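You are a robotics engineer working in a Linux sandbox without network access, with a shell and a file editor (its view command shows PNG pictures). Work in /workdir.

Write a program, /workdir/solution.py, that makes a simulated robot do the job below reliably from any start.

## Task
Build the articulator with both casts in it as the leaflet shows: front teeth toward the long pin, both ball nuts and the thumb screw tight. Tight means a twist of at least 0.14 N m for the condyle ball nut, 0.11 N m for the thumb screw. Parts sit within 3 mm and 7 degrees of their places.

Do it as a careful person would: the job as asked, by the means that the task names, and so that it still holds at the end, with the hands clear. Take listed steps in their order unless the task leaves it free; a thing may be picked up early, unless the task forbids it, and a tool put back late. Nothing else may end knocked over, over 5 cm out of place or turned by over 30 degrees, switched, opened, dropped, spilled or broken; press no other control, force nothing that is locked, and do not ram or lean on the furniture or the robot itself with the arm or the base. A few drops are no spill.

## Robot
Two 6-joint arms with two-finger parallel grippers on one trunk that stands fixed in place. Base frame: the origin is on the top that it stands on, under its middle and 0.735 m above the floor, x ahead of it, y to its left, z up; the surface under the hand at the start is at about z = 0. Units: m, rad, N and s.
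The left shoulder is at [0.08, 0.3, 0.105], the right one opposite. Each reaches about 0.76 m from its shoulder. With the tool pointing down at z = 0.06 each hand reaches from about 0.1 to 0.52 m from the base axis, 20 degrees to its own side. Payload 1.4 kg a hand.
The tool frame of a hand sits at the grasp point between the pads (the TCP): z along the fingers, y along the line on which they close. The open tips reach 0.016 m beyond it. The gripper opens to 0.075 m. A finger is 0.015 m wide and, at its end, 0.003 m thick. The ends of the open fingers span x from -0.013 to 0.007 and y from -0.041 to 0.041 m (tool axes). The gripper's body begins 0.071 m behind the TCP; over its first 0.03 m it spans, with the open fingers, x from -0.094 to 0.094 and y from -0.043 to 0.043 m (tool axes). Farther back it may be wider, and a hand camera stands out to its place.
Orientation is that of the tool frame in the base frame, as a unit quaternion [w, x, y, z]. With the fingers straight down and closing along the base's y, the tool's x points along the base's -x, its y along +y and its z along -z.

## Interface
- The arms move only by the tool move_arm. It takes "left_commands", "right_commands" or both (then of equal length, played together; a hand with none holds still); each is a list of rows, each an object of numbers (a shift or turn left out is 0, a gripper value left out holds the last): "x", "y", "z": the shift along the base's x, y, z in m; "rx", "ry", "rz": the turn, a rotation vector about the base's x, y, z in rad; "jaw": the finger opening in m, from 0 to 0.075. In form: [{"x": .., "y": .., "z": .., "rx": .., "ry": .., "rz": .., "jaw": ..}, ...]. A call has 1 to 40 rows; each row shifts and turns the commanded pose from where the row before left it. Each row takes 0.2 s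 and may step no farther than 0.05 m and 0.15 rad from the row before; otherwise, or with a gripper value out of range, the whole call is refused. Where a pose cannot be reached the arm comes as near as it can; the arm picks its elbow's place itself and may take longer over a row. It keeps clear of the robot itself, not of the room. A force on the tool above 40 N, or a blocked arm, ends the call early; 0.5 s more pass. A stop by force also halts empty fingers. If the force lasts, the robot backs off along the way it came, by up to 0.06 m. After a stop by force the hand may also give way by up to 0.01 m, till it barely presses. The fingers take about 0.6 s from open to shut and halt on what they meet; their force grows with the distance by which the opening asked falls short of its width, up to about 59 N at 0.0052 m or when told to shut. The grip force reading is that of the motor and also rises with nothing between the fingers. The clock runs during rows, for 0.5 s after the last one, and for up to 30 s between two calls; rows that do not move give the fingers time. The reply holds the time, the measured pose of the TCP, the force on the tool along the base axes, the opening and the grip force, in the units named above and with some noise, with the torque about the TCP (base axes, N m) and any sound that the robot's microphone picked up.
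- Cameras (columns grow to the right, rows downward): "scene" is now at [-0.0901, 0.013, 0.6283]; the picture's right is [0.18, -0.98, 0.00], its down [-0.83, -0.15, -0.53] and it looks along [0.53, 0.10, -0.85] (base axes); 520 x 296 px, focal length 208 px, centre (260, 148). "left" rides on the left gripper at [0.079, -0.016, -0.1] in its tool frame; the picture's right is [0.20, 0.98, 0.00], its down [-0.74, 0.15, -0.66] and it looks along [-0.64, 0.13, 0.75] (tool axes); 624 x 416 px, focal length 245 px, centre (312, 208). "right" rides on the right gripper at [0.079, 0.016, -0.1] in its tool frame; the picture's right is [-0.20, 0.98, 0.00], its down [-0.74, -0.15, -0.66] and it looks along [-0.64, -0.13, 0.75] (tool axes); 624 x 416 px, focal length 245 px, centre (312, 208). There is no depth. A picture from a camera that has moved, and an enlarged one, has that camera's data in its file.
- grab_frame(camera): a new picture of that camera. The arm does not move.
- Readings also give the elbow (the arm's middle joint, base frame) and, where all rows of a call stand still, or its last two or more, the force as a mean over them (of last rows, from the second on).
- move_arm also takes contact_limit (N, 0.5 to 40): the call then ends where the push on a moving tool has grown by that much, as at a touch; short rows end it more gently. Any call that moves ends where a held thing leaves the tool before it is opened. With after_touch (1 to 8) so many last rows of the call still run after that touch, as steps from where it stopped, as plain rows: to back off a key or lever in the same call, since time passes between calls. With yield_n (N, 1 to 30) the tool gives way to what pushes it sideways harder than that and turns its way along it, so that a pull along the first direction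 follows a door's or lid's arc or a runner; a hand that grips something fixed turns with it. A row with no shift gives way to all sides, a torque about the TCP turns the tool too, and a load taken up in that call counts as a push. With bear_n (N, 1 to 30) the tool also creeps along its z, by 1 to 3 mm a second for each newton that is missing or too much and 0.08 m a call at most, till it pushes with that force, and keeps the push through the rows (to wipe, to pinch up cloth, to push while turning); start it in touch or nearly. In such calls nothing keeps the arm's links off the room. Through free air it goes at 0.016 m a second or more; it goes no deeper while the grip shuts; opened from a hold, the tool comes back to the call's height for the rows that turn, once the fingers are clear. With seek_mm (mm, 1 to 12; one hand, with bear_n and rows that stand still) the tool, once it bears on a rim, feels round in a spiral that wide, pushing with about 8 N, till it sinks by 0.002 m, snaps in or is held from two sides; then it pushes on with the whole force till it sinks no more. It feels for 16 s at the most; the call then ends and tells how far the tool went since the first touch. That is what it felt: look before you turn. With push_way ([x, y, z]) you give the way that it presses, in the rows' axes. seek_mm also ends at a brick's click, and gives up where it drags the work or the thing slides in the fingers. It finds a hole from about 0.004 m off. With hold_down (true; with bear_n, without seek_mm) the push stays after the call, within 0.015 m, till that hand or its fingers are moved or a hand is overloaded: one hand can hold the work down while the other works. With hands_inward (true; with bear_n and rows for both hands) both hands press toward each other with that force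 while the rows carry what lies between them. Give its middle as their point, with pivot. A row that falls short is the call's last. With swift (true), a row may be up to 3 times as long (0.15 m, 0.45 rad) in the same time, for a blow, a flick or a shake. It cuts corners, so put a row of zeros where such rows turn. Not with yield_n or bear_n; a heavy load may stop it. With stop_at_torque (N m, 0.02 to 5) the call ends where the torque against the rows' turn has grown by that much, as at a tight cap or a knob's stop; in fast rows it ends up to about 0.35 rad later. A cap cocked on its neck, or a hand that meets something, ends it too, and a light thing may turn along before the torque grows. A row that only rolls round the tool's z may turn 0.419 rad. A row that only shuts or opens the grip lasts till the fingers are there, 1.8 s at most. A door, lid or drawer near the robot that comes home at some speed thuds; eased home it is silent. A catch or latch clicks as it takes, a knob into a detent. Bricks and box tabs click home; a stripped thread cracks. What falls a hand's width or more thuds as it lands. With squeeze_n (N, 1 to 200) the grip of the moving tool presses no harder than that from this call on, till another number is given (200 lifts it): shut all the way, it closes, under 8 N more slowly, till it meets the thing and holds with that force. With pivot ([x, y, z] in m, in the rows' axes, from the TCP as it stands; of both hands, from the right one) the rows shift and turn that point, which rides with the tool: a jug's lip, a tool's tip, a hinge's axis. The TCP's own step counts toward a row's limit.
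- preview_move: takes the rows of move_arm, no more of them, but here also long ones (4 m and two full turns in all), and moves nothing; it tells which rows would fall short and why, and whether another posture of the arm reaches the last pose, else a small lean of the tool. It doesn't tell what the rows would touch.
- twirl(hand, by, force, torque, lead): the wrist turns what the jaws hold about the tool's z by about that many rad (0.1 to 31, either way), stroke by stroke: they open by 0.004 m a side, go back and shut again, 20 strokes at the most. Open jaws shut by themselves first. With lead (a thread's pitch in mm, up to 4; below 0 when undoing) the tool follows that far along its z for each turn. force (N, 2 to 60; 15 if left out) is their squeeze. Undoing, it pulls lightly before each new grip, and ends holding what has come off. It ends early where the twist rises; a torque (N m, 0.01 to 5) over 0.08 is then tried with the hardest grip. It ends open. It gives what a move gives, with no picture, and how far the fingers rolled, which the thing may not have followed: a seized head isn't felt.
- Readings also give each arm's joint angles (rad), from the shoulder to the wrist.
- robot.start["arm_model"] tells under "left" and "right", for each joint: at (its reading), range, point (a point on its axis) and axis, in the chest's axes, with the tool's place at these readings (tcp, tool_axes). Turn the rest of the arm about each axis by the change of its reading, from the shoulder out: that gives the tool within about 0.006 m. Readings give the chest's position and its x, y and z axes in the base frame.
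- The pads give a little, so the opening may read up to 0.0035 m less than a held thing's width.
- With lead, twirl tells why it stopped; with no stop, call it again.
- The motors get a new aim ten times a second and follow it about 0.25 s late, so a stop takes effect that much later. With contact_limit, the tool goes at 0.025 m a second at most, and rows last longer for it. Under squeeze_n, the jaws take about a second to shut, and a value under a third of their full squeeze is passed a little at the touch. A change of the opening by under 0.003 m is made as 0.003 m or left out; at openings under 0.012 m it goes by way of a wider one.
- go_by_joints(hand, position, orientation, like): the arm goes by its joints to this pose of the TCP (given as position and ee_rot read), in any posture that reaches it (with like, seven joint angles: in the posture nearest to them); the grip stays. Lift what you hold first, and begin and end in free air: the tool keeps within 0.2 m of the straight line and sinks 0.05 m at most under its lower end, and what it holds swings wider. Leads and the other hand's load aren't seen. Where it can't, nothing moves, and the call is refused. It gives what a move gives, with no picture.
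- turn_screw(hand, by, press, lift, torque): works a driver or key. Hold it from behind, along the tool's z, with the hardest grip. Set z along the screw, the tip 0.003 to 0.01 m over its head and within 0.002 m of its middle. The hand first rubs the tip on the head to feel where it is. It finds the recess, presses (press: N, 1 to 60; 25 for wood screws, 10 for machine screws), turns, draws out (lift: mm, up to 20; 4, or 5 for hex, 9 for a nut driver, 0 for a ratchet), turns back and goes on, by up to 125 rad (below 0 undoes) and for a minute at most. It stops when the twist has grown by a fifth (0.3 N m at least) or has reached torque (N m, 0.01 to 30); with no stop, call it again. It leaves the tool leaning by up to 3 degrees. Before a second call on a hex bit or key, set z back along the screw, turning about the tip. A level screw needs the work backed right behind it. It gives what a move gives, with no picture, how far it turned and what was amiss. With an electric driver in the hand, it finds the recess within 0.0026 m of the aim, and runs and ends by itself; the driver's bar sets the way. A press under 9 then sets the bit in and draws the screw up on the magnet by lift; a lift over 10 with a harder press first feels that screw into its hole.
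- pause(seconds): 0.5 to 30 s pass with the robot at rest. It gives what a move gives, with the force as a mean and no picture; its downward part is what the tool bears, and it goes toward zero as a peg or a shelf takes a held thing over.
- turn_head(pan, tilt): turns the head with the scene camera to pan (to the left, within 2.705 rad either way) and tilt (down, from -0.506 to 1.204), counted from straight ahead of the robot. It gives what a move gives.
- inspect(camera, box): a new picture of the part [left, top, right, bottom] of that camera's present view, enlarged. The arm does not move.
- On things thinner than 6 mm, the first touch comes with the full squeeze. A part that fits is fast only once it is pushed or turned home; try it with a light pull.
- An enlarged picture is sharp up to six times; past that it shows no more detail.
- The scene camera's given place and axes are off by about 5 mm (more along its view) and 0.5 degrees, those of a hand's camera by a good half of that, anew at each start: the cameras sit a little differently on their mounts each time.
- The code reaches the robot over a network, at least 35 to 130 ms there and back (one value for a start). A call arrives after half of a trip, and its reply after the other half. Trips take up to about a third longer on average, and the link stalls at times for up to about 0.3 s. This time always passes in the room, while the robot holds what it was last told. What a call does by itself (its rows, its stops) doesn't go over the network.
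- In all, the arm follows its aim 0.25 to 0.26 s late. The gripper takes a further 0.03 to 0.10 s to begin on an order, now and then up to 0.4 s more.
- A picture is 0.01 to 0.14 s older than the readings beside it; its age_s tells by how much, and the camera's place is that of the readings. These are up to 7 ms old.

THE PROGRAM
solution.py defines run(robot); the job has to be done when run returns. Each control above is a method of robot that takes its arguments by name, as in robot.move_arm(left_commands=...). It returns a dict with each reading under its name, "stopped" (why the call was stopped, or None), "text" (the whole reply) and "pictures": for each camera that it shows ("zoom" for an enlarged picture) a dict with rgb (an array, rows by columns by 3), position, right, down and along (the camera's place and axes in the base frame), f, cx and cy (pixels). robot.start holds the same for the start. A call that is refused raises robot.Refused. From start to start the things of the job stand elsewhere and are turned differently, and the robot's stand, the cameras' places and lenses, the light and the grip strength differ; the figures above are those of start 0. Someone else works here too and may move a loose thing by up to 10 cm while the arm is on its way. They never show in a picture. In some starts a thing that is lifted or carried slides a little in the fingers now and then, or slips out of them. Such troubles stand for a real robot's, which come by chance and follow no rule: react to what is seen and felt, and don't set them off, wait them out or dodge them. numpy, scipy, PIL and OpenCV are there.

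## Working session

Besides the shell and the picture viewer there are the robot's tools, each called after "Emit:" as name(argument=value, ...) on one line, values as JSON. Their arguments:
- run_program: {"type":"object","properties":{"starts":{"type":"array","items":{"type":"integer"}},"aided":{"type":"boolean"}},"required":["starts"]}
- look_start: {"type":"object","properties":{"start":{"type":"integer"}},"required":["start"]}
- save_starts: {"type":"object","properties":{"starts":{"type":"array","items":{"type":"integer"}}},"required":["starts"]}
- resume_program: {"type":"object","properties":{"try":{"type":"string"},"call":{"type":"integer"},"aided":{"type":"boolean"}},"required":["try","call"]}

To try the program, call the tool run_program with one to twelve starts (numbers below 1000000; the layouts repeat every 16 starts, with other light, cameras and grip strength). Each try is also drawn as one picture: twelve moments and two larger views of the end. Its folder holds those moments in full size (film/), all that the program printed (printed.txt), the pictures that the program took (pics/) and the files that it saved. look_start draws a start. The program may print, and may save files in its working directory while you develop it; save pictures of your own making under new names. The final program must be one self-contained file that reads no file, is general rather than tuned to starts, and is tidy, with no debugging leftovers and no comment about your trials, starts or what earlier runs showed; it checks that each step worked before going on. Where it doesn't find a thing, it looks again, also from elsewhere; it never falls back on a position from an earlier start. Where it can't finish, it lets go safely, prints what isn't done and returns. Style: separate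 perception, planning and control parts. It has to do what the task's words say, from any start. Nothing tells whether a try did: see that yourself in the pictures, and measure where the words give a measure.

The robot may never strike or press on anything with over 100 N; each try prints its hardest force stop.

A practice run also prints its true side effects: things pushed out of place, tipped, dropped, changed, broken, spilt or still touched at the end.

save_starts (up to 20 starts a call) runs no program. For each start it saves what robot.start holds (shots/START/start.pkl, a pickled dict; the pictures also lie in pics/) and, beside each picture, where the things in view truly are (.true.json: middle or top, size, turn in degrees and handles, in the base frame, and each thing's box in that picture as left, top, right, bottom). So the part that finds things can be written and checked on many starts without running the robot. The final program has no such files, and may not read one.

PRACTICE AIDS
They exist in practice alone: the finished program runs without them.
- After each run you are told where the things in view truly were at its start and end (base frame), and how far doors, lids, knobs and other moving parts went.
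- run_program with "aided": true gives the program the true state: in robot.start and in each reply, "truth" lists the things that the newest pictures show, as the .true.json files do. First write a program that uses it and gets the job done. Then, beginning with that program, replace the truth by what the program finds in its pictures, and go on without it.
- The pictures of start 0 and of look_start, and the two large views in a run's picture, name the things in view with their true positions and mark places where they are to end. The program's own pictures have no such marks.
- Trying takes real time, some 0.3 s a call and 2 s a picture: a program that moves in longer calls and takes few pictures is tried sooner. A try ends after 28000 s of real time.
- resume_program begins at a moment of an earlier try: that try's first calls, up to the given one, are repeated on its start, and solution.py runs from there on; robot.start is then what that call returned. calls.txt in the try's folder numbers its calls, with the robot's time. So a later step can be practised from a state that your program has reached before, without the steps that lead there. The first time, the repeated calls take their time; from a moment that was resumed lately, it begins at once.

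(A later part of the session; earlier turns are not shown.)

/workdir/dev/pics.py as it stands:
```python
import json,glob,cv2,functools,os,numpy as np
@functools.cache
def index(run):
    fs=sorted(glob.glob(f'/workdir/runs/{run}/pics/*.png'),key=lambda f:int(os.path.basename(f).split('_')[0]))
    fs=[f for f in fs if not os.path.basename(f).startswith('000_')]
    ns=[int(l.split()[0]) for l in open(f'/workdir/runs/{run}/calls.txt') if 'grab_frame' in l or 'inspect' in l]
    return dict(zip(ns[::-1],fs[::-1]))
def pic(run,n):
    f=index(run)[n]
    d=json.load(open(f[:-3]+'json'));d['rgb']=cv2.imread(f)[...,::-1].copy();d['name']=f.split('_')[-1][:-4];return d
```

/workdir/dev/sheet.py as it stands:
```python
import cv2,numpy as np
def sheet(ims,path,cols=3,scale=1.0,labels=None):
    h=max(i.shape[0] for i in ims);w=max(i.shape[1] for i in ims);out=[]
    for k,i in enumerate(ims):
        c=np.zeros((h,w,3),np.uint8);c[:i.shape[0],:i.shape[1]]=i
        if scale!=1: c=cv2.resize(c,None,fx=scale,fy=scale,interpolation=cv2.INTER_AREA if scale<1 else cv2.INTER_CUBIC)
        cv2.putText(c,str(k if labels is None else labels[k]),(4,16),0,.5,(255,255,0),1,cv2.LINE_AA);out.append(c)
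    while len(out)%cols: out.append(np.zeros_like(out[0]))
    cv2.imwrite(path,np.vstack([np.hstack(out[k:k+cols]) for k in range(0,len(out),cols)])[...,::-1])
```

Emit:
run_program(starts=[75,76,77,78,79,80,81,82,83,84,85,86])

```text
start 75: the program ran to its end; ended at 1693 s after 1229 calls; force stops 0; side effects: none; picture: runs/028_start75/film.png
truly, at the start (base frame, m): pillar middle [0.209, 0.507, 0.038], turned -83.0 degrees; pillar middle [0.216, 0.452, 0.038], turned -83.0 degrees; cross bar middle [0.402, 0.454, 0.021], turned -83.0 degrees; incisal table middle [0.273, -0.11, 0.014], turned -83.0 degrees; lower mounting plate middle [0.224, 0.383, 0.015], turned -83.0 degrees; lower cast middle [0.322, 0.304, 0.025], turned -83.0 degrees; wax bite middle [0.412, 0.315, 0.014], turned -83.0 degrees; upper cast middle [0.229, 0.283, 0.029], turned -83.0 degrees; upper mounting plate middle [0.472, 0.02, 0.021], turned -83.0 degrees; upper arm middle [0.417, -0.148, 0.025], turned -83.0 degrees; incisal pin middle [0.287, -0.22, 0.064], turned -83.0 degrees; condyle ball nut middle [0.3, 0.503, 0.023], turned -83.0 degrees; condyle ball nut middle [0.307, 0.448, 0.023], turned -83.0 degrees; thumb screw middle [0.28, -0.169, 0.038], turned -83.0 degrees
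truly, at the end (base frame, m): pillar middle [0.41, 0.109, 0.051], turned -152.0 degrees; pillar middle [0.396, 0.219, 0.051], turned -141.0 degrees; cross bar middle [0.403, 0.164, 0.086], turned 97.0 degrees; incisal table middle [0.264, 0.146, 0.028], turned -48.0 degrees; lower cast middle [0.321, 0.153, 0.047], turned -84.0 degrees; wax bite middle [0.321, 0.154, 0.066], turned -86.0 degrees; upper cast middle [0.321, 0.154, 0.084], turned -86.0 degrees; upper mounting plate middle [0.323, 0.155, 0.106], turned -87.0 degrees; upper arm middle [0.331, 0.156, 0.119], turned -83.0 degrees; incisal pin middle [0.264, 0.147, 0.089], turned -38.0 degrees; condyle ball nut middle [0.395, 0.219, 0.106], turned -140.0 degrees; condyle ball nut middle [0.409, 0.109, 0.106], turned -141.0 degrees; thumb screw middle [0.323, 0.155, 0.121], turned -37.0 degrees

start 76: the program ran to its end; ended at 2218 s after 1534 calls; force stops 0; side effects: none; picture: runs/028_start76/film.png
truly, at the start (base frame, m): pillar middle [0.237, 0.487, 0.038], turned -85.0 degrees; cross bar middle [0.429, 0.429, 0.021], turned -85.0 degrees; incisal table middle [0.283, -0.131, 0.014], turned -85.0 degrees; lower mounting plate middle [0.249, 0.363, 0.015], turned -85.0 degrees; lower cast middle [0.345, 0.281, 0.025], turned -85.0 degrees; wax bite middle [0.434, 0.29, 0.014], turned -85.0 degrees; upper cast middle [0.251, 0.263, 0.029], turned -85.0 degrees; upper mounting plate middle [0.486, -0.007, 0.021], turned -85.0 degrees; upper arm middle [0.426, -0.173, 0.025], turned -85.0 degrees; incisal pin middle [0.294, -0.239, 0.064], turned -84.0 degrees; condyle ball nut middle [0.328, 0.48, 0.023], turned -85.0 degrees; condyle ball nut middle [0.333, 0.426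, 0.023], turned -85.0 degrees; thumb screw middle [0.289, -0.191, 0.038], turned -85.0 degrees; articulator base middle [0.351, 0.131, 0.055], turned -85.0 degrees; articulator work board middle [0.355, 0.131, 0.019], turned -85.0 degrees; leaflet middle [0.612, 0.145, 0.133], turned -85.0 degrees
truly, at the end (base frame, m): pillar middle [0.417, 0.193, 0.051], turned -143.0 degrees; pillar middle [0.426, 0.084, 0.051], turned -150.0 degrees; cross bar middle [0.421, 0.139, 0.086], turned 95.0 degrees; incisal table middle [0.283, 0.126, 0.028], turned -85.0 degrees; lower cast middle [0.339, 0.131, 0.047], turned -86.0 degrees; wax bite middle [0.339, 0.132, 0.066], turned -87.0 degrees; upper cast middle [0.339, 0.132, 0.084], turned -88.0 degrees; upper mounting plate middle [0.341, 0.133, 0.106], turned -88.0 degrees; upper arm middle [0.349, 0.133, 0.119], turned -86.0 degrees; incisal pin middle [0.283, 0.127, 0.089], turned -52.0 degrees; condyle ball nut middle [0.426, 0.084, 0.106], turned -173.0 degrees; condyle ball nut middle [0.416, 0.193, 0.106], turned -115.0 degrees; thumb screw middle [0.34, 0.133, 0.121], turned -62.0 degrees
Trying again: the upper cast doesn't sit right.

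start 77: the program ran to its end; ended at 1831 s after 1265 calls; force stops 0; side effects: none; picture: runs/028_start77/film.png
truly, at the start (base frame, m): pillar middle [0.228, 0.485, 0.038], turned -84.0 degrees; cross bar middle [0.42, 0.429, 0.021], turned -84.0 degrees; incisal table middle [0.28, -0.133, 0.014], turned -84.0 degrees; lower mounting plate middle [0.241, 0.361, 0.015], turned -84.0 degrees; lower cast middle [0.337, 0.28, 0.025], turned -84.0 degrees; wax bite middle [0.427, 0.289, 0.014], turned -84.0 degrees; upper cast middle [0.244, 0.26, 0.029], turned -84.0 degrees; upper mounting plate middle [0.482, -0.007, 0.021], turned -84.0 degrees; upper arm middle [0.423, -0.174, 0.025], turned -84.0 degrees; incisal pin middle [0.292, -0.243, 0.064], turned -84.0 degrees; condyle ball nut middle [0.319, 0.479, 0.023], turned -84.0 degrees; condyle ball nut middle [0.325, 0.424, 0.023], turned -84.0 degrees; thumb screw middle [0.286, -0.193, 0.038], turned -84.0 degrees; articulator base middle [0.345, 0.13, 0.055], turned -84.0 degrees; articulator work board middle [0.349, 0.13, 0.019], turned -84.0 degrees; leaflet middle [0.609, 0.191, 0.133], turned -87.0 degrees
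truly, at the end (base frame, m): pillar middle [0.412, 0.193, 0.051], turned -164.0 degrees; pillar middle [0.421, 0.083, 0.051], turned -143.0 degrees; cross bar middle [0.416, 0.139, 0.086], turned 95.0 degrees; incisal table middle [0.277, 0.127, 0.028], turned -87.0 degrees; lower cast middle [0.334, 0.131, 0.047], turned -87.0 degrees; wax bite middle [0.334, 0.132, 0.066], turned -88.0 degrees; upper cast middle [0.334, 0.132, 0.084], turned -89.0 degrees; upper mounting plate middle [0.336, 0.133, 0.106], turned -90.0 degrees; upper arm middle [0.344, 0.133, 0.119], turned -86.0 degrees; incisal pin middle [0.276, 0.128, 0.089], turned -25.0 degrees; condyle ball nut middle [0.42, 0.083, 0.106], turned -159.0 degrees; condyle ball nut middle [0.411, 0.193, 0.106], turned -116.0 degrees; thumb screw middle [0.336, 0.133, 0.121], turned -72.0 degrees

start 78: the program ran to its end; ended at 2000 s after 1385 calls; force stops 0; side effects: none; picture: runs/028_start78/film.png
truly, at the start (base frame, m): pillar middle [0.213, 0.513, 0.038], turned -83.0 degrees; pillar middle [0.22, 0.458, 0.038], turned -83.0 degrees; cross bar middle [0.406, 0.462, 0.021], turned -83.0 degrees; incisal table middle [0.283, -0.103, 0.014], turned -83.0 degrees; lower mounting plate middle [0.229, 0.389, 0.015], turned -83.0 degrees; lower cast middle [0.328, 0.311, 0.025], turned -83.0 degrees; wax bite middle [0.417, 0.323, 0.014], turned -83.0 degrees; upper cast middle [0.235, 0.289, 0.029], turned -83.0 degrees; upper mounting plate middle [0.481, 0.028, 0.021], turned -83.0 degrees; upper arm middle [0.427, -0.14, 0.025], turned -83.0 degrees; incisal pin middle [0.298, -0.213, 0.064], turned -83.0 degrees; condyle ball nut middle [0.304, 0.51, 0.023],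 turned -83.0 degrees; condyle ball nut middle [0.311, 0.455, 0.023], turned -83.0 degrees; thumb screw middle [0.291, -0.163, 0.038], turned -83.0 degrees
truly, at the end (base frame, m): pillar middle [0.403, 0.227, 0.051], turned -142.0 degrees; pillar middle [0.419, 0.118, 0.051], turned -142.0 degrees; cross bar middle [0.411, 0.173, 0.086], turned 98.0 degrees; incisal table middle [0.273, 0.152, 0.028], turned -16.0 degrees; lower cast middle [0.33, 0.161, 0.047], turned -82.0 degrees; wax bite middle [0.33, 0.162, 0.066], turned -83.0 degrees; upper cast middle [0.33, 0.162, 0.084], turned -85.0 degrees; upper mounting plate middle [0.331, 0.163, 0.106], turned -86.0 degrees; upper arm middle [0.339, 0.164, 0.119], turned -82.0 degrees; incisal pin middle [0.273, 0.154, 0.089], turned -37.0 degrees; condyle ball nut middle [0.403, 0.227, 0.106], turned -123.0 degrees; condyle ball nut middle [0.419, 0.118, 0.106], turned -143.0 degrees; thumb screw middle [0.331, 0.163, 0.121], turned -64.0 degrees
Trying again: the wax bite is not where it was.

start 79: the program ran to its end; ended at 2406 s after 1650 calls; force stops 0; side effects: none; picture: runs/028_start79/film.png
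truly, at the start (base frame, m): pillar middle [0.348, 0.42, 0.038], turned -102.0 degrees; pillar middle [0.336, 0.367, 0.038], turned -102.0 degrees; cross bar middle [0.513, 0.308, 0.021], turned -102.0 degrees; incisal table middle [0.207, -0.184, 0.014], turned -102.0 degrees; lower mounting plate middle [0.321, 0.298, 0.015], turned -102.0 degrees; lower cast middle [0.388, 0.192, 0.025], turned -102.0 degrees; wax bite middle [0.477, 0.173, 0.014], turned -102.0 degrees; upper cast middle [0.293, 0.202, 0.029], turned -102.0 degrees; upper mounting plate middle [0.437, -0.126, 0.021], turned -102.0 degrees; upper arm middle [0.33, -0.266, 0.025], turned -102.0 degrees; incisal pin middle [0.185, -0.292, 0.064], turned -102.0 degrees; condyle ball nut middle [0.432, 0.387, 0.023], turned -102.0 degrees; condyle ball nut middle [0.421, 0.333, 0.023], turned -102.0 degrees; thumb screw middle [0.194, -0.242, 0.038], turned -102.0 degrees; articulator base middle [0.349, 0.047, 0.055], turned -102.0 degrees; articulator work board middle [0.354, 0.046, 0.019], turned -102.0 degrees
truly, at the end (base frame, m): pillar middle [0.406, -0.022, 0.051], turned -164.0 degrees; pillar middle [0.43, 0.086, 0.051], turned -139.0 degrees; cross bar middle [0.418, 0.032, 0.086], turned 77.0 degrees; incisal table middle [0.283, 0.062, 0.028], turned -40.0 degrees; lower cast middle [0.337, 0.049, 0.047], turned -103.0 degrees; wax bite middle [0.338, 0.05, 0.066], turned -104.0 degrees; upper cast middle [0.337, 0.049, 0.084], turned -104.0 degrees; upper mounting plate middle [0.339, 0.049, 0.106], turned -105.0 degrees; upper arm middle [0.348, 0.048, 0.119], turned -103.0 degrees; incisal pin middle [0.281, 0.062, 0.089], turned -73.0 degrees; condyle ball nut middle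 [0.406, -0.022, 0.106], turned -160.0 degrees; thumb screw middle [0.339, 0.049, 0.121], turned 130.0 degrees
Trying again: the wax bite is not where it was.
Trying again: the thumb screw doesn't go on.
Trying again: the right arm has no free way.
Not done: the incisal pin is not in its place.

start 80: the program ran to its end; ended at 2017 s after 1463 calls; force stops 0; side effects: none; picture: runs/028_start80/film.png
truly, at the start (base frame, m): pillar middle [0.317, 0.446, 0.038], turned -96.0 degrees; pillar middle [0.311, 0.391, 0.038], turned -96.0 degrees; cross bar middle [0.494, 0.353, 0.021], turned -96.0 degrees; incisal table middle [0.246, -0.17, 0.014], turned -96.0 degrees; lower mounting plate middle [0.305, 0.321, 0.015], turned -96.0 degrees; lower cast middle [0.383, 0.223, 0.025], turned -96.0 degrees; wax bite middle [0.473, 0.215, 0.014], turned -96.0 degrees; upper cast middle [0.288, 0.222, 0.029], turned -96.0 degrees; upper mounting plate middle [0.468, -0.087, 0.021], turned -96.0 degrees; upper arm middle [0.378, -0.239, 0.025], turned -96.0 degrees; incisal pin middle [0.236, -0.281, 0.064], turned -96.0 degrees; condyle ball nut middle [0.405, 0.422, 0.023], turned -96.0 degrees; condyle ball nut middle [0.4, 0.367, 0.023], turned -96.0 degrees; thumb screw middle [0.24, -0.23, 0.038], turned -96.0 degrees; articulator base middle [0.361, 0.074, 0.055], turned -96.0 degrees; articulator work board middle [0.366, 0.074, 0.019], turned -96.0 degrees
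truly, at the end (base frame, m): pillar middle [0.437, 0.123, 0.051], turned -147.0 degrees; pillar middle [0.428, 0.013, 0.051], turned -98.0 degrees; cross bar middle [0.432, 0.068, 0.086], turned 85.0 degrees; incisal table middle [0.293, 0.079, 0.028], turned -87.0 degrees; lower cast middle [0.35, 0.074, 0.047], turned -95.0 degrees; wax bite middle [0.351, 0.075, 0.066], turned -96.0 degrees; upper cast middle [0.35, 0.075, 0.084], turned -97.0 degrees; upper mounting plate middle [0.352, 0.075, 0.106], turned -98.0 degrees; upper arm middle [0.36, 0.075, 0.119], turned -95.0 degrees; incisal pin middle [0.293, 0.08, 0.089], turned -77.0 degrees; condyle ball nut middle [0.436, 0.123, 0.106], turned -132.0 degrees; condyle ball nut middle [0.428, 0.014, 0.106], turned -150.0 degrees; thumb screw middle [0.352, 0.075, 0.121], turned -48.0 degrees
Trying again: the left arm stopped short.

start 81: the program ran to its end; ended at 1983 s after 1313 calls; force stops 0; side effects: none; picture: runs/028_start81/film.png
truly, at the start (base frame, m): pillar middle [0.312, 0.458, 0.038], turned -95.0 degrees; pillar middle [0.307, 0.403, 0.038], turned -95.0 degrees; cross bar middle [0.49, 0.368, 0.021], turned -95.0 degrees; incisal table middle [0.251, -0.159, 0.014], turned -95.0 degrees; lower mounting plate middle [0.301, 0.333, 0.015], turned -95.0 degrees; lower cast middle [0.382, 0.236, 0.025], turned -95.0 degrees; wax bite middle [0.471, 0.229, 0.014], turned -95.0 degrees; upper cast middle [0.286, 0.234, 0.029], turned -95.0 degrees; upper mounting plate middle [0.471, -0.072, 0.021], turned -95.0 degrees; upper arm middle [0.384, -0.225, 0.025], turned -95.0 degrees; incisal pin middle [0.242, -0.27, 0.064], turned -95.0 degrees; condyle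 ball nut middle [0.4, 0.435, 0.023], turned -95.0 degrees; condyle ball nut middle [0.396, 0.381, 0.023], turned -95.0 degrees; thumb screw middle [0.246, -0.219, 0.038], turned -95.0 degrees; articulator base middle [0.362, 0.087, 0.055], turned -95.0 degrees; articulator work board middle [0.366, 0.087, 0.019], turned -95.0 degrees
truly, at the end (base frame, m): pillar middle [0.436, 0.137, 0.051], turned -132.0 degrees; pillar middle [0.427, 0.027, 0.051], turned -153.0 degrees; cross bar middle [0.432, 0.083, 0.086], turned 85.0 degrees; incisal table middle [0.293, 0.094, 0.028], turned -79.0 degrees; lower cast middle [0.349, 0.088, 0.047], turned -96.0 degrees; wax bite middle [0.35, 0.089, 0.066], turned -97.0 degrees; upper cast middle [0.35, 0.09, 0.084], turned -98.0 degrees; upper mounting plate middle [0.352, 0.09, 0.106], turned -99.0 degrees; upper arm middle [0.36, 0.089, 0.119], turned -95.0 degrees; incisal pin middle [0.293, 0.095, 0.089], turned -19.0 degrees; condyle ball nut middle [0.436, 0.137, 0.106], turned -135.0 degrees; condyle ball nut middle [0.427, 0.027, 0.106], turned -153.0 degrees; thumb screw middle [0.352, 0.09, 0.121], turned -94.0 degrees

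start 82: the program ran to its end; ended at 1821 s after 1298 calls; force stops 0; side effects: none; picture: runs/028_start82/film.png
truly, at the start (base frame, m): pillar middle [0.353, 0.418, 0.038], turned -100.0 degrees; pillar middle [0.343, 0.364, 0.038], turned -100.0 degrees; cross bar middle [0.521, 0.31, 0.021], turned -100.0 degrees; incisal table middle [0.231, -0.19, 0.014], turned -100.0 degrees; lower mounting plate middle [0.33, 0.295, 0.015], turned -100.0 degrees; lower cast middle [0.401, 0.19, 0.025], turned -100.0 degrees; wax bite middle [0.489, 0.174, 0.014], turned -100.0 degrees; upper cast middle [0.305, 0.198, 0.029], turned -100.0 degrees; upper mounting plate middle [0.459, -0.126, 0.021], turned -100.0 degrees; upper arm middle [0.357, -0.269, 0.025], turned -100.0 degrees; incisal pin middle [0.212, -0.3, 0.064], turned -100.0 degrees; condyle ball nut middle [0.439, 0.387, 0.023], turned -100.0 degrees; condyle ball nut middle [0.429, 0.332, 0.023], turned -100.0 degrees; thumb screw middle [0.22, -0.249, 0.038], turned -100.0 degrees; articulator base middle [0.366, 0.044, 0.055], turned -100.0 degrees; articulator work board middle [0.371, 0.043, 0.019], turned -100.0 degrees
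truly, at the end (base frame, m): pillar middle [0.446, 0.085, 0.051], turned -151.0 degrees; pillar middle [0.425, -0.023, 0.051], turned -160.0 degrees; cross bar middle [0.436, 0.031, 0.086], turned 79.0 degrees; incisal table middle [0.298, 0.058, 0.028], turned -100.0 degrees; lower cast middle [0.355, 0.046, 0.047], turned -102.0 degrees; wax bite middle [0.355, 0.047, 0.066], turned -103.0 degrees; upper cast middle [0.354, 0.046, 0.084], turned -103.0 degrees; upper mounting plate middle [0.356, 0.047, 0.106], turned -104.0 degrees; upper arm middle [0.365, 0.045, 0.119], turned -102.0 degrees; incisal pin middle [0.299, 0.058, 0.089], turned -11.0 degrees; condyle ball nut middle [0.446, 0.085, 0.106], turned -144.0 degrees; condyle ball nut middle [0.425, -0.023, 0.106], turned -157.0 degrees; thumb screw middle [0.356, 0.047, 0.121], turned -96.0 degrees

start 83: the program ran to its end; ended at 1795 s after 1295 calls; force stops 0; side effects: none; picture: runs/028_start83/film.png
truly, at the start (base frame, m): pillar middle [0.18, 0.498, 0.038], turned -81.0 degrees; pillar middle [0.188, 0.443, 0.038], turned -81.0 degrees; cross bar middle [0.374, 0.451, 0.021], turned -81.0 degrees; incisal table middle [0.263, -0.117, 0.014], turned -81.0 degrees; lower mounting plate middle [0.199, 0.374, 0.015], turned -81.0 degrees; lower cast middle [0.299, 0.298, 0.025], turned -81.0 degrees; wax bite middle [0.388, 0.312, 0.014], turned -81.0 degrees; upper cast middle [0.207, 0.274, 0.029], turned -81.0 degrees; upper mounting plate middle [0.458, 0.019, 0.021], turned -81.0 degrees; upper arm middle [0.408, -0.15, 0.025], turned -81.0 degrees; incisal pin middle [0.28, -0.226, 0.064], turned -81.0 degrees; condyle ball nut middle [0.271, 0.496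, 0.023], turned -81.0 degrees; condyle ball nut middle [0.279, 0.442, 0.023], turned -81.0 degrees; thumb screw middle [0.272, -0.176, 0.038], turned -81.0 degrees
truly, at the end (base frame, m): pillar middle [0.392, 0.106, 0.051], turned -171.0 degrees; pillar middle [0.375, 0.215, 0.051], turned -176.0 degrees; cross bar middle [0.383, 0.161, 0.086], turned 99.0 degrees; incisal table middle [0.246, 0.139, 0.028], turned -84.0 degrees; lower cast middle [0.302, 0.148, 0.047], turned -82.0 degrees; wax bite middle [0.302, 0.148, 0.066], turned -84.0 degrees; upper cast middle [0.302, 0.149, 0.084], turned -84.0 degrees; upper mounting plate middle [0.304, 0.15, 0.106], turned -85.0 degrees; upper arm middle [0.312, 0.151, 0.119], turned -82.0 degrees; incisal pin middle [0.245, 0.141, 0.089], turned -23.0 degrees; condyle ball nut middle [0.375, 0.215, 0.106], turned -157.0 degrees; condyle ball nut middle [0.392, 0.106, 0.106], turned -150.0 degrees; thumb screw middle [0.304, 0.15, 0.121], turned -90.0 degrees
Trying again: the lower plate is not where it was.

start 84: the program ran to its end; ended at 1884 s after 1336 calls; force stops 0; side effects: none; picture: runs/028_start84/film.png
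truly, at the start (base frame, m): pillar middle [0.159, 0.531, 0.038], turned -77.0 degrees; pillar middle [0.171, 0.477, 0.038], turned -77.0 degrees; cross bar middle [0.356, 0.498, 0.021], turned -77.0 degrees; incisal table middle [0.284, -0.076, 0.014], turned -77.0 degrees; lower mounting plate middle [0.186, 0.409, 0.015], turned -77.0 degrees; lower cast middle [0.291, 0.34, 0.025], turned -77.0 degrees; wax bite middle [0.379, 0.36, 0.014], turned -77.0 degrees; upper cast middle [0.201, 0.31, 0.029], turned -77.0 degrees; upper mounting plate middle [0.469, 0.072, 0.021], turned -77.0 degrees; upper arm middle [0.43, -0.1, 0.025], turned -77.0 degrees; incisal pin middle [0.309, -0.184, 0.064], turned -77.0 degrees; condyle ball nut middle [0.25, 0.536, 0.023], turned -77.0 degrees; condyle ball nut middle [0.262, 0.482, 0.023], turned -77.0 degrees; thumb screw middle [0.297, -0.135, 0.038], turned -77.0 degrees; articulator base middle [0.317, 0.192, 0.055], turned -77.0 degrees; articulator work board middle [0.321, 0.193, 0.019], turned -77.0 degrees
truly, at the end (base frame, m): pillar middle [0.398, 0.156, 0.051], turned -171.0 degrees; pillar middle [0.373, 0.264, 0.051], turned -138.0 degrees; cross bar middle [0.385, 0.21, 0.086], turned 103.0 degrees; incisal table middle [0.25, 0.178, 0.028], turned -62.0 degrees; lower cast middle [0.305, 0.192, 0.047], turned -79.0 degrees; wax bite middle [0.305, 0.192, 0.066], turned -79.0 degrees; upper cast middle [0.305, 0.192, 0.084], turned -81.0 degrees; upper mounting plate middle [0.307, 0.193, 0.106], turned -81.0 degrees; upper arm middle [0.315, 0.195, 0.119], turned -78.0 degrees; incisal pin middle [0.249, 0.18, 0.089], turned -49.0 degrees; condyle ball nut middle [0.373, 0.264, 0.106], turned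 -125.0 degrees; condyle ball nut middle [0.398, 0.156, 0.106], turned -148.0 degrees; thumb screw middle [0.307, 0.193, 0.121], turned -57.0 degrees
Trying again: the ball nut is not where it was.

start 85: the program ran to its end; ended at 1907 s after 1327 calls; force stops 0; side effects: none; picture: runs/028_start85/film.png
truly, at the start (base frame, m): pillar middle [0.245, 0.488, 0.038], turned -89.0 degrees; pillar middle [0.246, 0.433, 0.038], turned -89.0 degrees; cross bar middle [0.431, 0.416, 0.021], turned -89.0 degrees; incisal table middle [0.246, -0.132, 0.014], turned -89.0 degrees; lower mounting plate middle [0.247, 0.363, 0.015], turned -89.0 degrees; lower cast middle [0.337, 0.275, 0.025], turned -89.0 degrees; wax bite middle [0.427, 0.277, 0.014], turned -89.0 degrees; upper cast middle [0.242, 0.263, 0.029], turned -89.0 degrees; upper mounting plate middle [0.457, -0.023, 0.021], turned -89.0 degrees; upper arm middle [0.384, -0.185, 0.025], turned -89.0 degrees; incisal pin middle [0.248, -0.243, 0.064], turned -89.0 degrees; condyle ball nut middle [0.335, 0.475, 0.023], turned -89.0 degrees; condyle ball nut middle [0.336, 0.42, 0.023], turned -89.0 degrees; thumb screw middle [0.247, -0.192, 0.038], turned -89.0 degrees; articulator work board middle [0.336, 0.125, 0.019], turned -89.0 degrees; articulator base middle [0.332, 0.125, 0.055], turned -89.0 degrees
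truly, at the end (base frame, m): pillar middle [0.401, 0.182, 0.051], turned -151.0 degrees; pillar middle [0.404, 0.072, 0.051], turned -141.0 degrees; cross bar middle [0.402, 0.128, 0.086], turned 91.0 degrees; incisal table middle [0.262, 0.124, 0.028], turned -69.0 degrees; lower cast middle [0.32, 0.125, 0.047], turned -90.0 degrees; wax bite middle [0.321, 0.126, 0.066], turned -91.0 degrees; upper cast middle [0.32, 0.126, 0.084], turned -92.0 degrees; upper mounting plate middle [0.322, 0.127, 0.106], turned -93.0 degrees; upper arm middle [0.33, 0.127, 0.119], turned -89.0 degrees; incisal pin middle [0.262, 0.125, 0.089], turned -41.0 degrees; condyle ball nut middle [0.403, 0.072, 0.106], turned -155.0 degrees; condyle ball nut middle [0.401, 0.182, 0.106], turned -130.0 degrees; thumb screw middle [0.322, 0.127, 0.121], turned -98.0 degrees

start 86: the program ran to its end; ended at 1820 s after 1310 calls; force stops 0; side effects: none; picture: runs/028_start86/film.png
truly, at the start (base frame, m): pillar middle [0.202, 0.482, 0.038], turned -82.0 degrees; cross bar middle [0.396, 0.435, 0.021], turned -82.0 degrees; incisal table middle [0.283, -0.133, 0.014], turned -82.0 degrees; lower mounting plate middle [0.221, 0.359, 0.015], turned -82.0 degrees; lower cast middle [0.321, 0.282, 0.025], turned -82.0 degrees; wax bite middle [0.41, 0.296, 0.014], turned -82.0 degrees; upper cast middle [0.228, 0.259, 0.029], turned -82.0 degrees; upper mounting plate middle [0.478, 0.002, 0.021], turned -82.0 degrees; upper arm middle [0.427, -0.167, 0.025], turned -82.0 degrees; incisal pin middle [0.297, -0.24, 0.064], turned -82.0 degrees; condyle ball nut middle [0.294, 0.481, 0.023], turned -82.0 degrees; condyle ball nut middle [0.302, 0.426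, 0.023], turned -82.0 degrees; thumb screw middle [0.291, -0.192, 0.038], turned -82.0 degrees; articulator base middle [0.335, 0.133, 0.055], turned -82.0 degrees; articulator work board middle [0.34, 0.134, 0.019], turned -82.0 degrees; leaflet middle [0.607, 0.158, 0.133], turned -81.0 degrees
truly, at the end (base frame, m): pillar middle [0.397, 0.199, 0.051], turned -152.0 degrees; pillar middle [0.414, 0.091, 0.051], turned -169.0 degrees; cross bar middle [0.405, 0.145, 0.086], turned 99.0 degrees; incisal table middle [0.267, 0.124, 0.028], turned -44.0 degrees; lower cast middle [0.324, 0.132, 0.047], turned -82.0 degrees; wax bite middle [0.324, 0.133, 0.066], turned -83.0 degrees; upper cast middle [0.324, 0.133, 0.084], turned -85.0 degrees; upper mounting plate middle [0.326, 0.133, 0.106], turned -85.0 degrees; upper arm middle [0.333, 0.135, 0.119], turned -82.0 degrees; incisal pin middle [0.267, 0.125, 0.089], turned -54.0 degrees; condyle ball nut middle [0.413, 0.091, 0.106], turned -169.0 degrees; condyle ball nut middle [0.396, 0.199, 0.106], turned -137.0 degrees; thumb screw middle [0.326, 0.133, 0.121], turned -99.0 degrees
```

View /workdir/runs/028_start79/film.png

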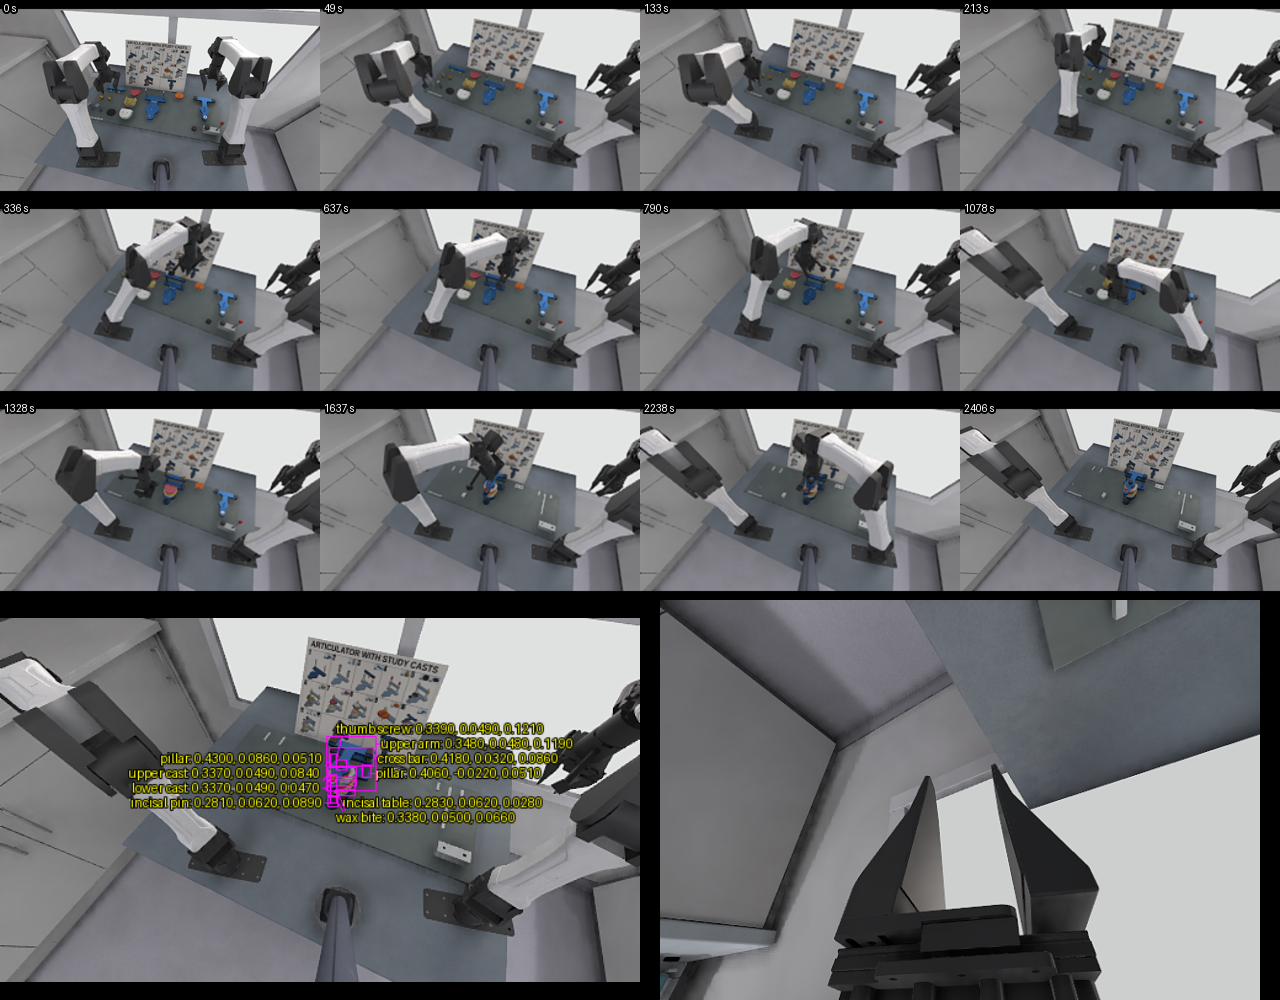

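```bash
cd /workdir/runs; ls 028_start79 028_start79/film; ls 028_start79/pics | wc -l; head -5 028_start79/calls.txt | cut -c1-300; grep -n "stopped\|short" 028_start80/calls.txt | head | cut -c1-300; cat /workdir/dev/replay.py | head -60
```

```text
028_start79:
calls.txt
film
film.png
pics
printed.txt
solution.py

028_start79/film:
00_0s.png
01_49s.png
02_133s.png
03_213s.png
04_336s.png
05_637s.png
06_790s.png
07_1078s.png
08_1328s.png
09_1637s.png
10_2238s.png
11_2406s.png
1416
1 4.5 s move_arm
2 7.4 s move_arm
3 8.7 s turn_head
4 8.8 s grab_frame
5 8.9 s inspect
"""replay.py run first last : perception only, on the recorded pictures"""
from harness import *
from pics import pic,index
import re
run,first,last=sys.argv[1],int(sys.argv[2]),int(sys.argv[3])
os.makedirs(f'/tmp/rp/{run}',exist_ok=True);os.chdir(f'/tmp/rp/{run}');open('log.txt','w')
class R:
    def grab_frame(s,camera): G.n=s.n;return {'pictures':{camera:pic(run,s.n)}}
    def inspect(s,camera,box): s.n+=1;G.n=s.n;return {'pictures':{'zoom':pic(run,s.n)}}
r=R();install()
L=[l.split() for l in open(f'/workdir/runs/{run}/log.txt') if l[0].isdigit()]
cks=[int(l[0]) for l in L if 'checkpoint' in l];first=min(c for c in cks if c>=first)
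ck=lambda n:load(f'/workdir/runs/{run}/ck/{n:04d}.pkl',r)
J=G.job=ck(first)[0];S=J.scene
for h in S.hands: h.camera.housing=h.links
t0=time.time();ev={}
for l in L:
    n=int(l[0])
    if n<first or n>last: continue
    if 'checkpoint' in l:
        phase=l[4];k=0;log(*l[2:])
        if phase in('recover','end'): break
        old,_,a=ck(n);part=S.parts[old.scene.parts.index(a[0])]
        nxt=ck(min([c for c in cks if c>n]))[0]
        for h,o in zip(S.hands,nxt.scene.hands): h.set_reading(o.read) if near(difference(o.read,o.chain.forward(Job.PARK[o.side])),30,30,10) else 0
    elif n==first: continue
    elif l[2]=='m':
        h=S.hands[any(x.startswith('r=') for x in l[3:5])];h.width=float(l[l.index('w')+1])*MM
        for f in h.fingers: f.local=pose(None,[0,f.name*h.width/2,0])
        if phase=='pick' and l[3].startswith('squeeze'): S.take_up(h,part,min(part.kind.grips,key=lambda g:abs(g.width-h.width)))
        if phase=='place' and h.load and h.width>h.load_width+4*MM: h.load=None;S.add_to_base(part)
    elif l[2]=='look':
        h=S.hands[l[3]=='r'];v=int(l[4]);r.n=n-v+1
        if phase=='place' and h.load: s=.5 if k else 1.5;part.loosen(s,1.6*s);S.base.loosen(.5,.3)
        if phase=='tighten': part.doubt(resting(0.2, 0.1, 1.0, 0.3));S.base.loosen(.7,.4)
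        k+=1;fit=S.look(h,part if v>1 else None,overhead=v>2);ev.setdefault(part.name,[]).append((fit.support(part)[0],fit.evidence(part)))
        if phase!='pick' and not h.load: log('== after',part.name,V(rel(part)))
print(run,n,f'{(time.time()-t0)/G.looks:.1f}s/look')
for p in S.parts:
    if p.name in ev: print(f'{p.name:14}',V(rel(p)),'support/evidence min',V(np.min(ev[p.name],0),2),'mean',V(np.mean(ev[p.name],0),2))
```

```bash
cd /workdir/dev; cat shw.py; cat pics.py; ls ../runs/028_start79/pics | tail -12; python3 - <<'E'
import json,glob,os,numpy as np
for run,a,b in (('028_start79',1270,1650),):
    L={int(l.split()[0]):l.split() for l in open(f'/workdir/runs/{run}/calls.txt') if l[0].isdigit()}
    out=[]
    for n in range(a,b+1):
        out.append(L[n][3][0] if L[n][3]!='grab_frame' else f' {n}({float(L[n][1]):.0f})g')
    print(''.join(out))
E
```

```text
"""shw.py run cols scale n... : raw pictures by call number"""
import sys;sys.path.insert(0,'/workdir/dev')
from pics import *
from sheet import sheet
run=sys.argv[1];ns=[int(a) for a in sys.argv[4:]]
sheet([(((pic(run,n)['rgb']/255.)**.75)*255).astype(np.uint8)[::-1,::-1] for n in ns],'/tmp/o.jpg',int(sys.argv[2]),float(sys.argv[3]),ns)
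import json,glob,cv2,functools,os,numpy as np
@functools.cache
def index(run):
    fs=sorted(glob.glob(f'/workdir/runs/{run}/pics/*.png'),key=lambda f:int(os.path.basename(f).split('_')[0]))
    fs=[f for f in fs if not os.path.basename(f).startswith('000_')]
    ns=[int(l.split()[0]) for l in open(f'/workdir/runs/{run}/calls.txt') if 'grab_frame' in l or 'inspect' in l]
    return dict(zip(ns[::-1],fs[::-1]))
def pic(run,n):
    f=index(run)[n]
    d=json.load(open(f[:-3]+'json'));d['rgb']=cv2.imread(f)[...,::-1].copy();d['name']=f.split('_')[-1][:-4];return d
992_zoom.json
992_zoom.png
994_right.json
994_right.png
995_zoom.json
995_zoom.png
996_zoom.json
996_zoom.png
998_right.json
998_right.png
999_zoom.json
999_zoom.png
im 1272(1856)giimmmmmmmmmmmmmmmmm 1292(1882)giimm 1297(1888)giim 1301(1892)giim 1305(1895)giim 1309(1899)giimmm 1315(1903)giimmmm 1322(1920)giiiiimppppppppppppppm 1344(1939)gimm 1348(1944)gimmm 1353(1953)gimm 1357(1957)gimmmmmmm 1366(1970)giimm 1371(1977)giimm 1376(1983)giim 1380(1987)giimmm 1386(1992)giim 1390(1997)gimppppppppppppppm 1408(2017)gimm 1412(2022)gim 1415(2026)gimm 1419(2030)gimm 1423(2042)giimm 1428(2048)giim 1432(2052)giim 1436(2056)giimmm 1442(2060)giim 1446(2064)gimppppppppm 1458(2078)gimmmm 1464(2088)gim 1467(2091)gimm 1471(2095)gim 1474(2100)giimm 1479(2107)giim 1483(2111)giim 1487(2115)giim 1491(2120)giimmm 1497(2124)giim 1501(2130)giimm 1506(2134)giimmm 1512(2143)giimm 1517(2150)giimmmmmmmmmmmmmmmmm 1537(2196)giimmmmmmmmmmmmmmmmm 1557(2242)giimmmmmmmmmmmmmmmm 1576(2287)giimmmmmmmmmmmmmmmm 1595(2331)giimmmmmmmmmmmmmmm 1613(2355)giimmmmmmmmmmmmmmm 1631(2380)giimmmmmmmmmmm 1645(2396)giimmm
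```

```bash
cd /workdir/dev; python3 - <<'E'
for run,a,b in (('028_start79',1150,1325),):
    L={int(l.split()[0]):l.split() for l in open(f'/workdir/runs/{run}/calls.txt') if l[0].isdigit()}
    out=[]
    for n in range(a,b+1):
        out.append(L[n][3][0] if L[n][3]!='grab_frame' else f' {n}({float(L[n][1]):.0f})g')
    print(''.join(out))
E
python3 shw.py 028_start79 4 0.6 1273 1274 1293 1322 1367 1372 1381 1387 1424 1429 1437 1443 1484 1492 1498 1646
```

```text
m 1151(1688)giim 1155(1692)giim 1159(1702)giimmmm 1166(1712)giimm 1171(1719)giim 1175(1723)giim 1179(1733)giimmmm 1186(1742)giimm 1191(1748)giimmm 1197(1757)giim 1201(1761)giimm 1206(1766)giim 1210(1769)giim 1214(1773)giim 1218(1781)giimmmm 1225(1791)giimm 1230(1797)giimm 1235(1803)giim 1239(1807)giim 1243(1815)giimmm 1249(1822)giim 1253(1826)giim 1257(1834)giimmmm 1264(1844)giim 1268(1848)giim 1272(1856)giimmmmmmmmmmmmmmmmm 1292(1882)giimm 1297(1888)giim 1301(1892)giim 1305(1895)giim 1309(1899)giimmm 1315(1903)giimmmm 1322(1920)giii
```

View /tmp/o.jpg

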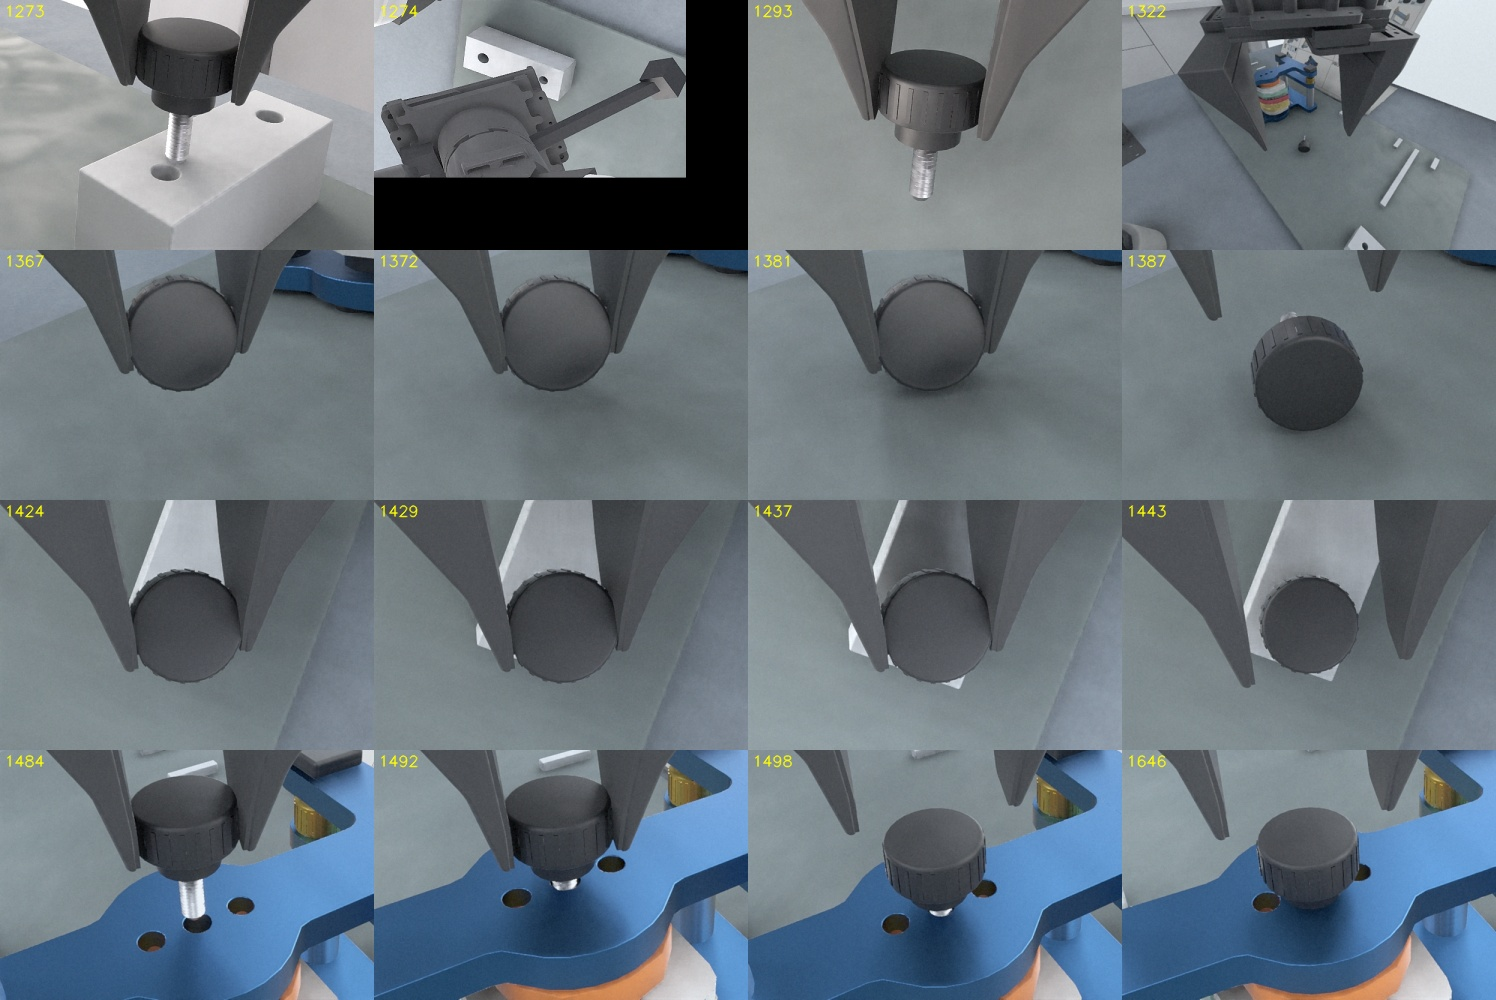

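```bash
cd /workdir/dev; cat > seq.py <<'E'
import sys
run,a,b=sys.argv[1],int(sys.argv[2]),int(sys.argv[3])
L={int(l.split()[0]):l.split() for l in open(f'/workdir/runs/{run}/calls.txt') if l[0].isdigit()}
print(''.join(L[n][3][0] if L[n][3]!='grab_frame' else f' {n}({float(L[n][1]):.0f})g' for n in range(a,min(b,max(L))+1)))
E
python3 seq.py 028_start79 1020 1160
```

```text
immm 1024(1515)gimm 1028(1521)gimm 1032(1525)gim 1035(1530)giimmm 1041(1539)giimm 1046(1546)giim 1050(1550)giim 1054(1554)giim 1058(1559)giim 1062(1564)giim 1066(1569)giim 1070(1573)giimmm 1076(1578)giimppppmm 1086(1601)gimm 1090(1606)gimmm 1095(1614)gimm 1099(1618)gim 1102(1623)giim 1106(1627)giim 1110(1632)giimmm 1116(1640)giim 1120(1644)giim 1124(1653)giimm 1129(1658)giim 1133(1663)giim 1137(1672)giimm 1142(1677)giimm 1147(1684)giim 1151(1688)giim 1155(1692)giim 1159(1702)gi
```

```bash
cd /workdir/dev; python3 shw.py 028_start79 4 0.6 1077 1096 1100 1103 1111 1117 1121 1125 1130 1134 1138 1148 1152 1156 1176 1180
```

```text
(no output)
```

View /tmp/o.jpg

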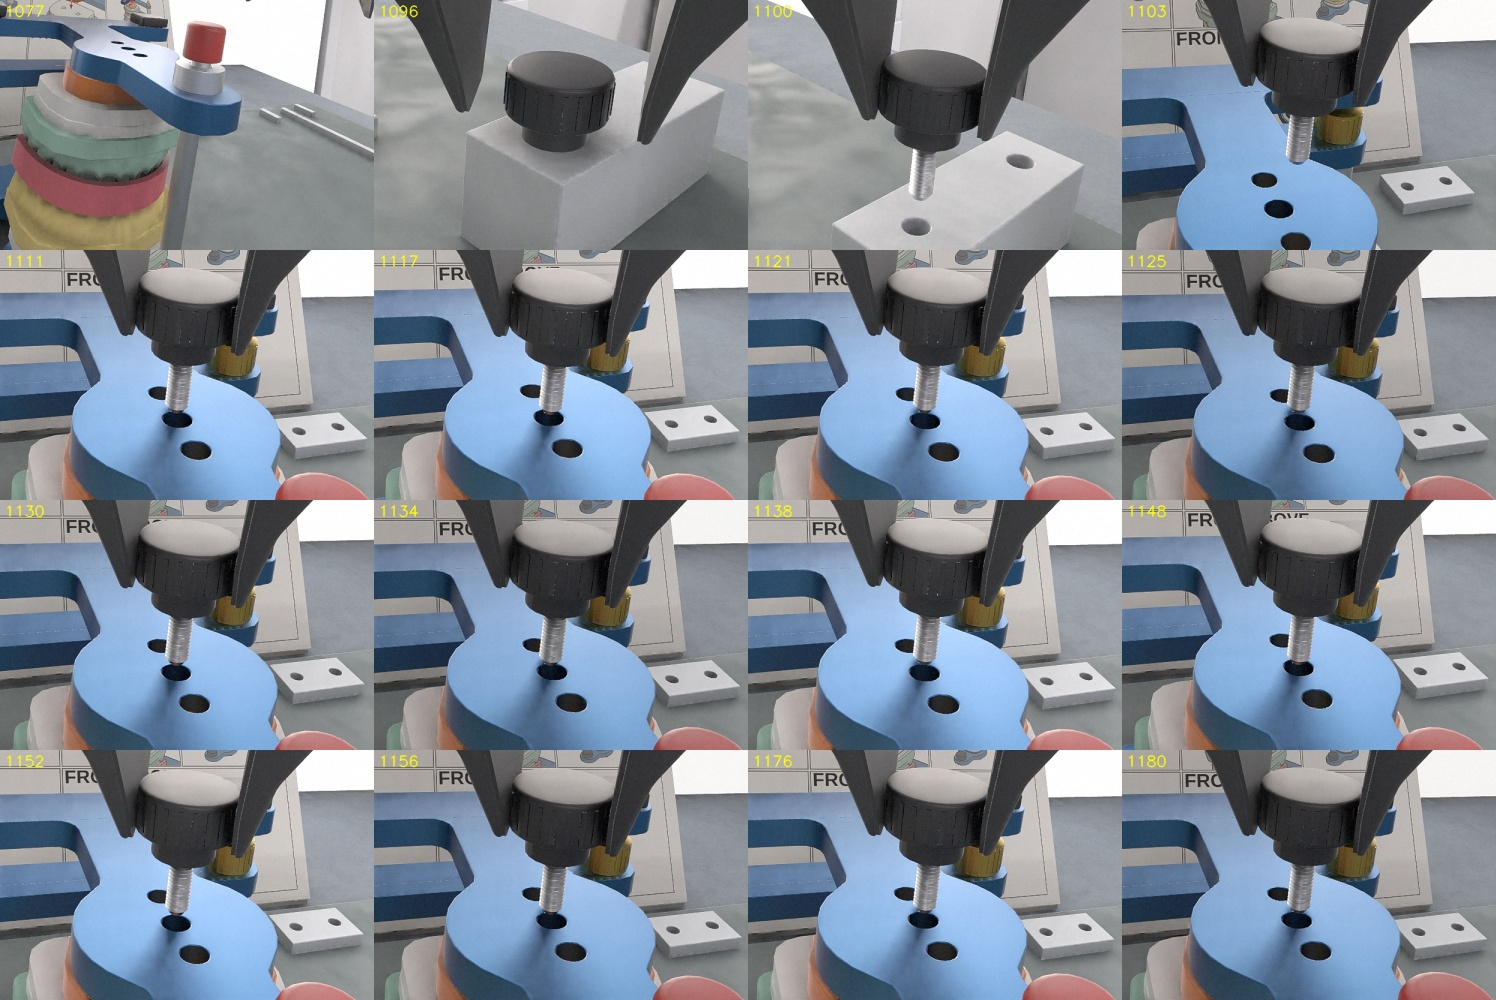

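```bash
cd /workdir/dev; cat > parts_time.py <<'E'
import sys
for run in sys.argv[1:]:
    L=[l.split() for l in open(f'/workdir/runs/{run}/calls.txt') if l[0].isdigit()]
    st=[i for i in range(1,len(L)) if L[i][3]=='preview_move' and L[i-1][3]!='preview_move']+[len(L)-1]
    print(run[-2:],' '.join(f"{L[a][0]}:{float(L[b][1])-float(L[a][1]):.0f}" for a,b in zip(st,st[1:])))
E
python3 parts_time.py $(cd ../runs; ls -d 028_*); tail -3 ../runs/028_start80/calls.txt
```

```text
75 43:66 102:62 160:64 212:343 421:328 635:57 686:43 723:52 774:54 821:48 860:58 911:68 962:79 1028:327
76 29:83 96:118 199:58 246:398 474:367 694:62 753:59 801:66 859:58 904:105 983:55 1032:79 1101:95 1171:99 1240:79 1305:393
77 32:72 94:67 153:68 203:356 415:362 636:59 695:57 742:60 801:58 851:54 894:68 944:69 995:71 1055:363
78 30:72 93:59 147:62 195:376 425:348 638:105 726:50 766:51 816:21 833:53 876:47 914:74 975:67 1024:97 1093:475
79 26:71 85:72 145:89 207:398 433:370 646:58 694:64 743:63 796:21 813:56 856:51 895:65 946:71 1006:95 1080:342 1329:77 1393:67 1449:332
80 28:136 142:119 249:67 308:57 352:348 570:362 804:51 854:64 904:64 961:60 1013:57 1060:59 1108:73 1161:76 1229:382
81 29:127 130:73 190:62 236:380 449:364 660:55 713:67 763:62 818:68 875:59 919:64 967:74 1019:81 1087:401
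82 32:71 92:73 153:56 196:399 443:359 666:52 718:64 768:56 823:59 872:48 910:54 960:55 1012:74 1075:356
83 43:60 97:70 158:63 210:362 438:329 650:51 703:16 716:50 756:50 806:50 849:57 894:74 956:63 1003:86 1072:368
84 37:85 109:76 175:57 222:362 448:13 465:375 711:63 760:54 806:55 858:55 905:60 953:72 1011:76 1068:81 1131:356
85 32:66 90:68 150:69 204:414 459:372 690:69 753:63 805:58 860:59 908:60 956:67 1008:67 1056:80 1116:350
86 34:60 88:72 155:56 202:356 431:356 664:54 715:55 762:60 816:64 871:46 909:67 962:72 1017:97 1091:360
1461 2010.4 s move_arm
1462 2011.4 s move_arm
1463 2017.0 s move_arm
```

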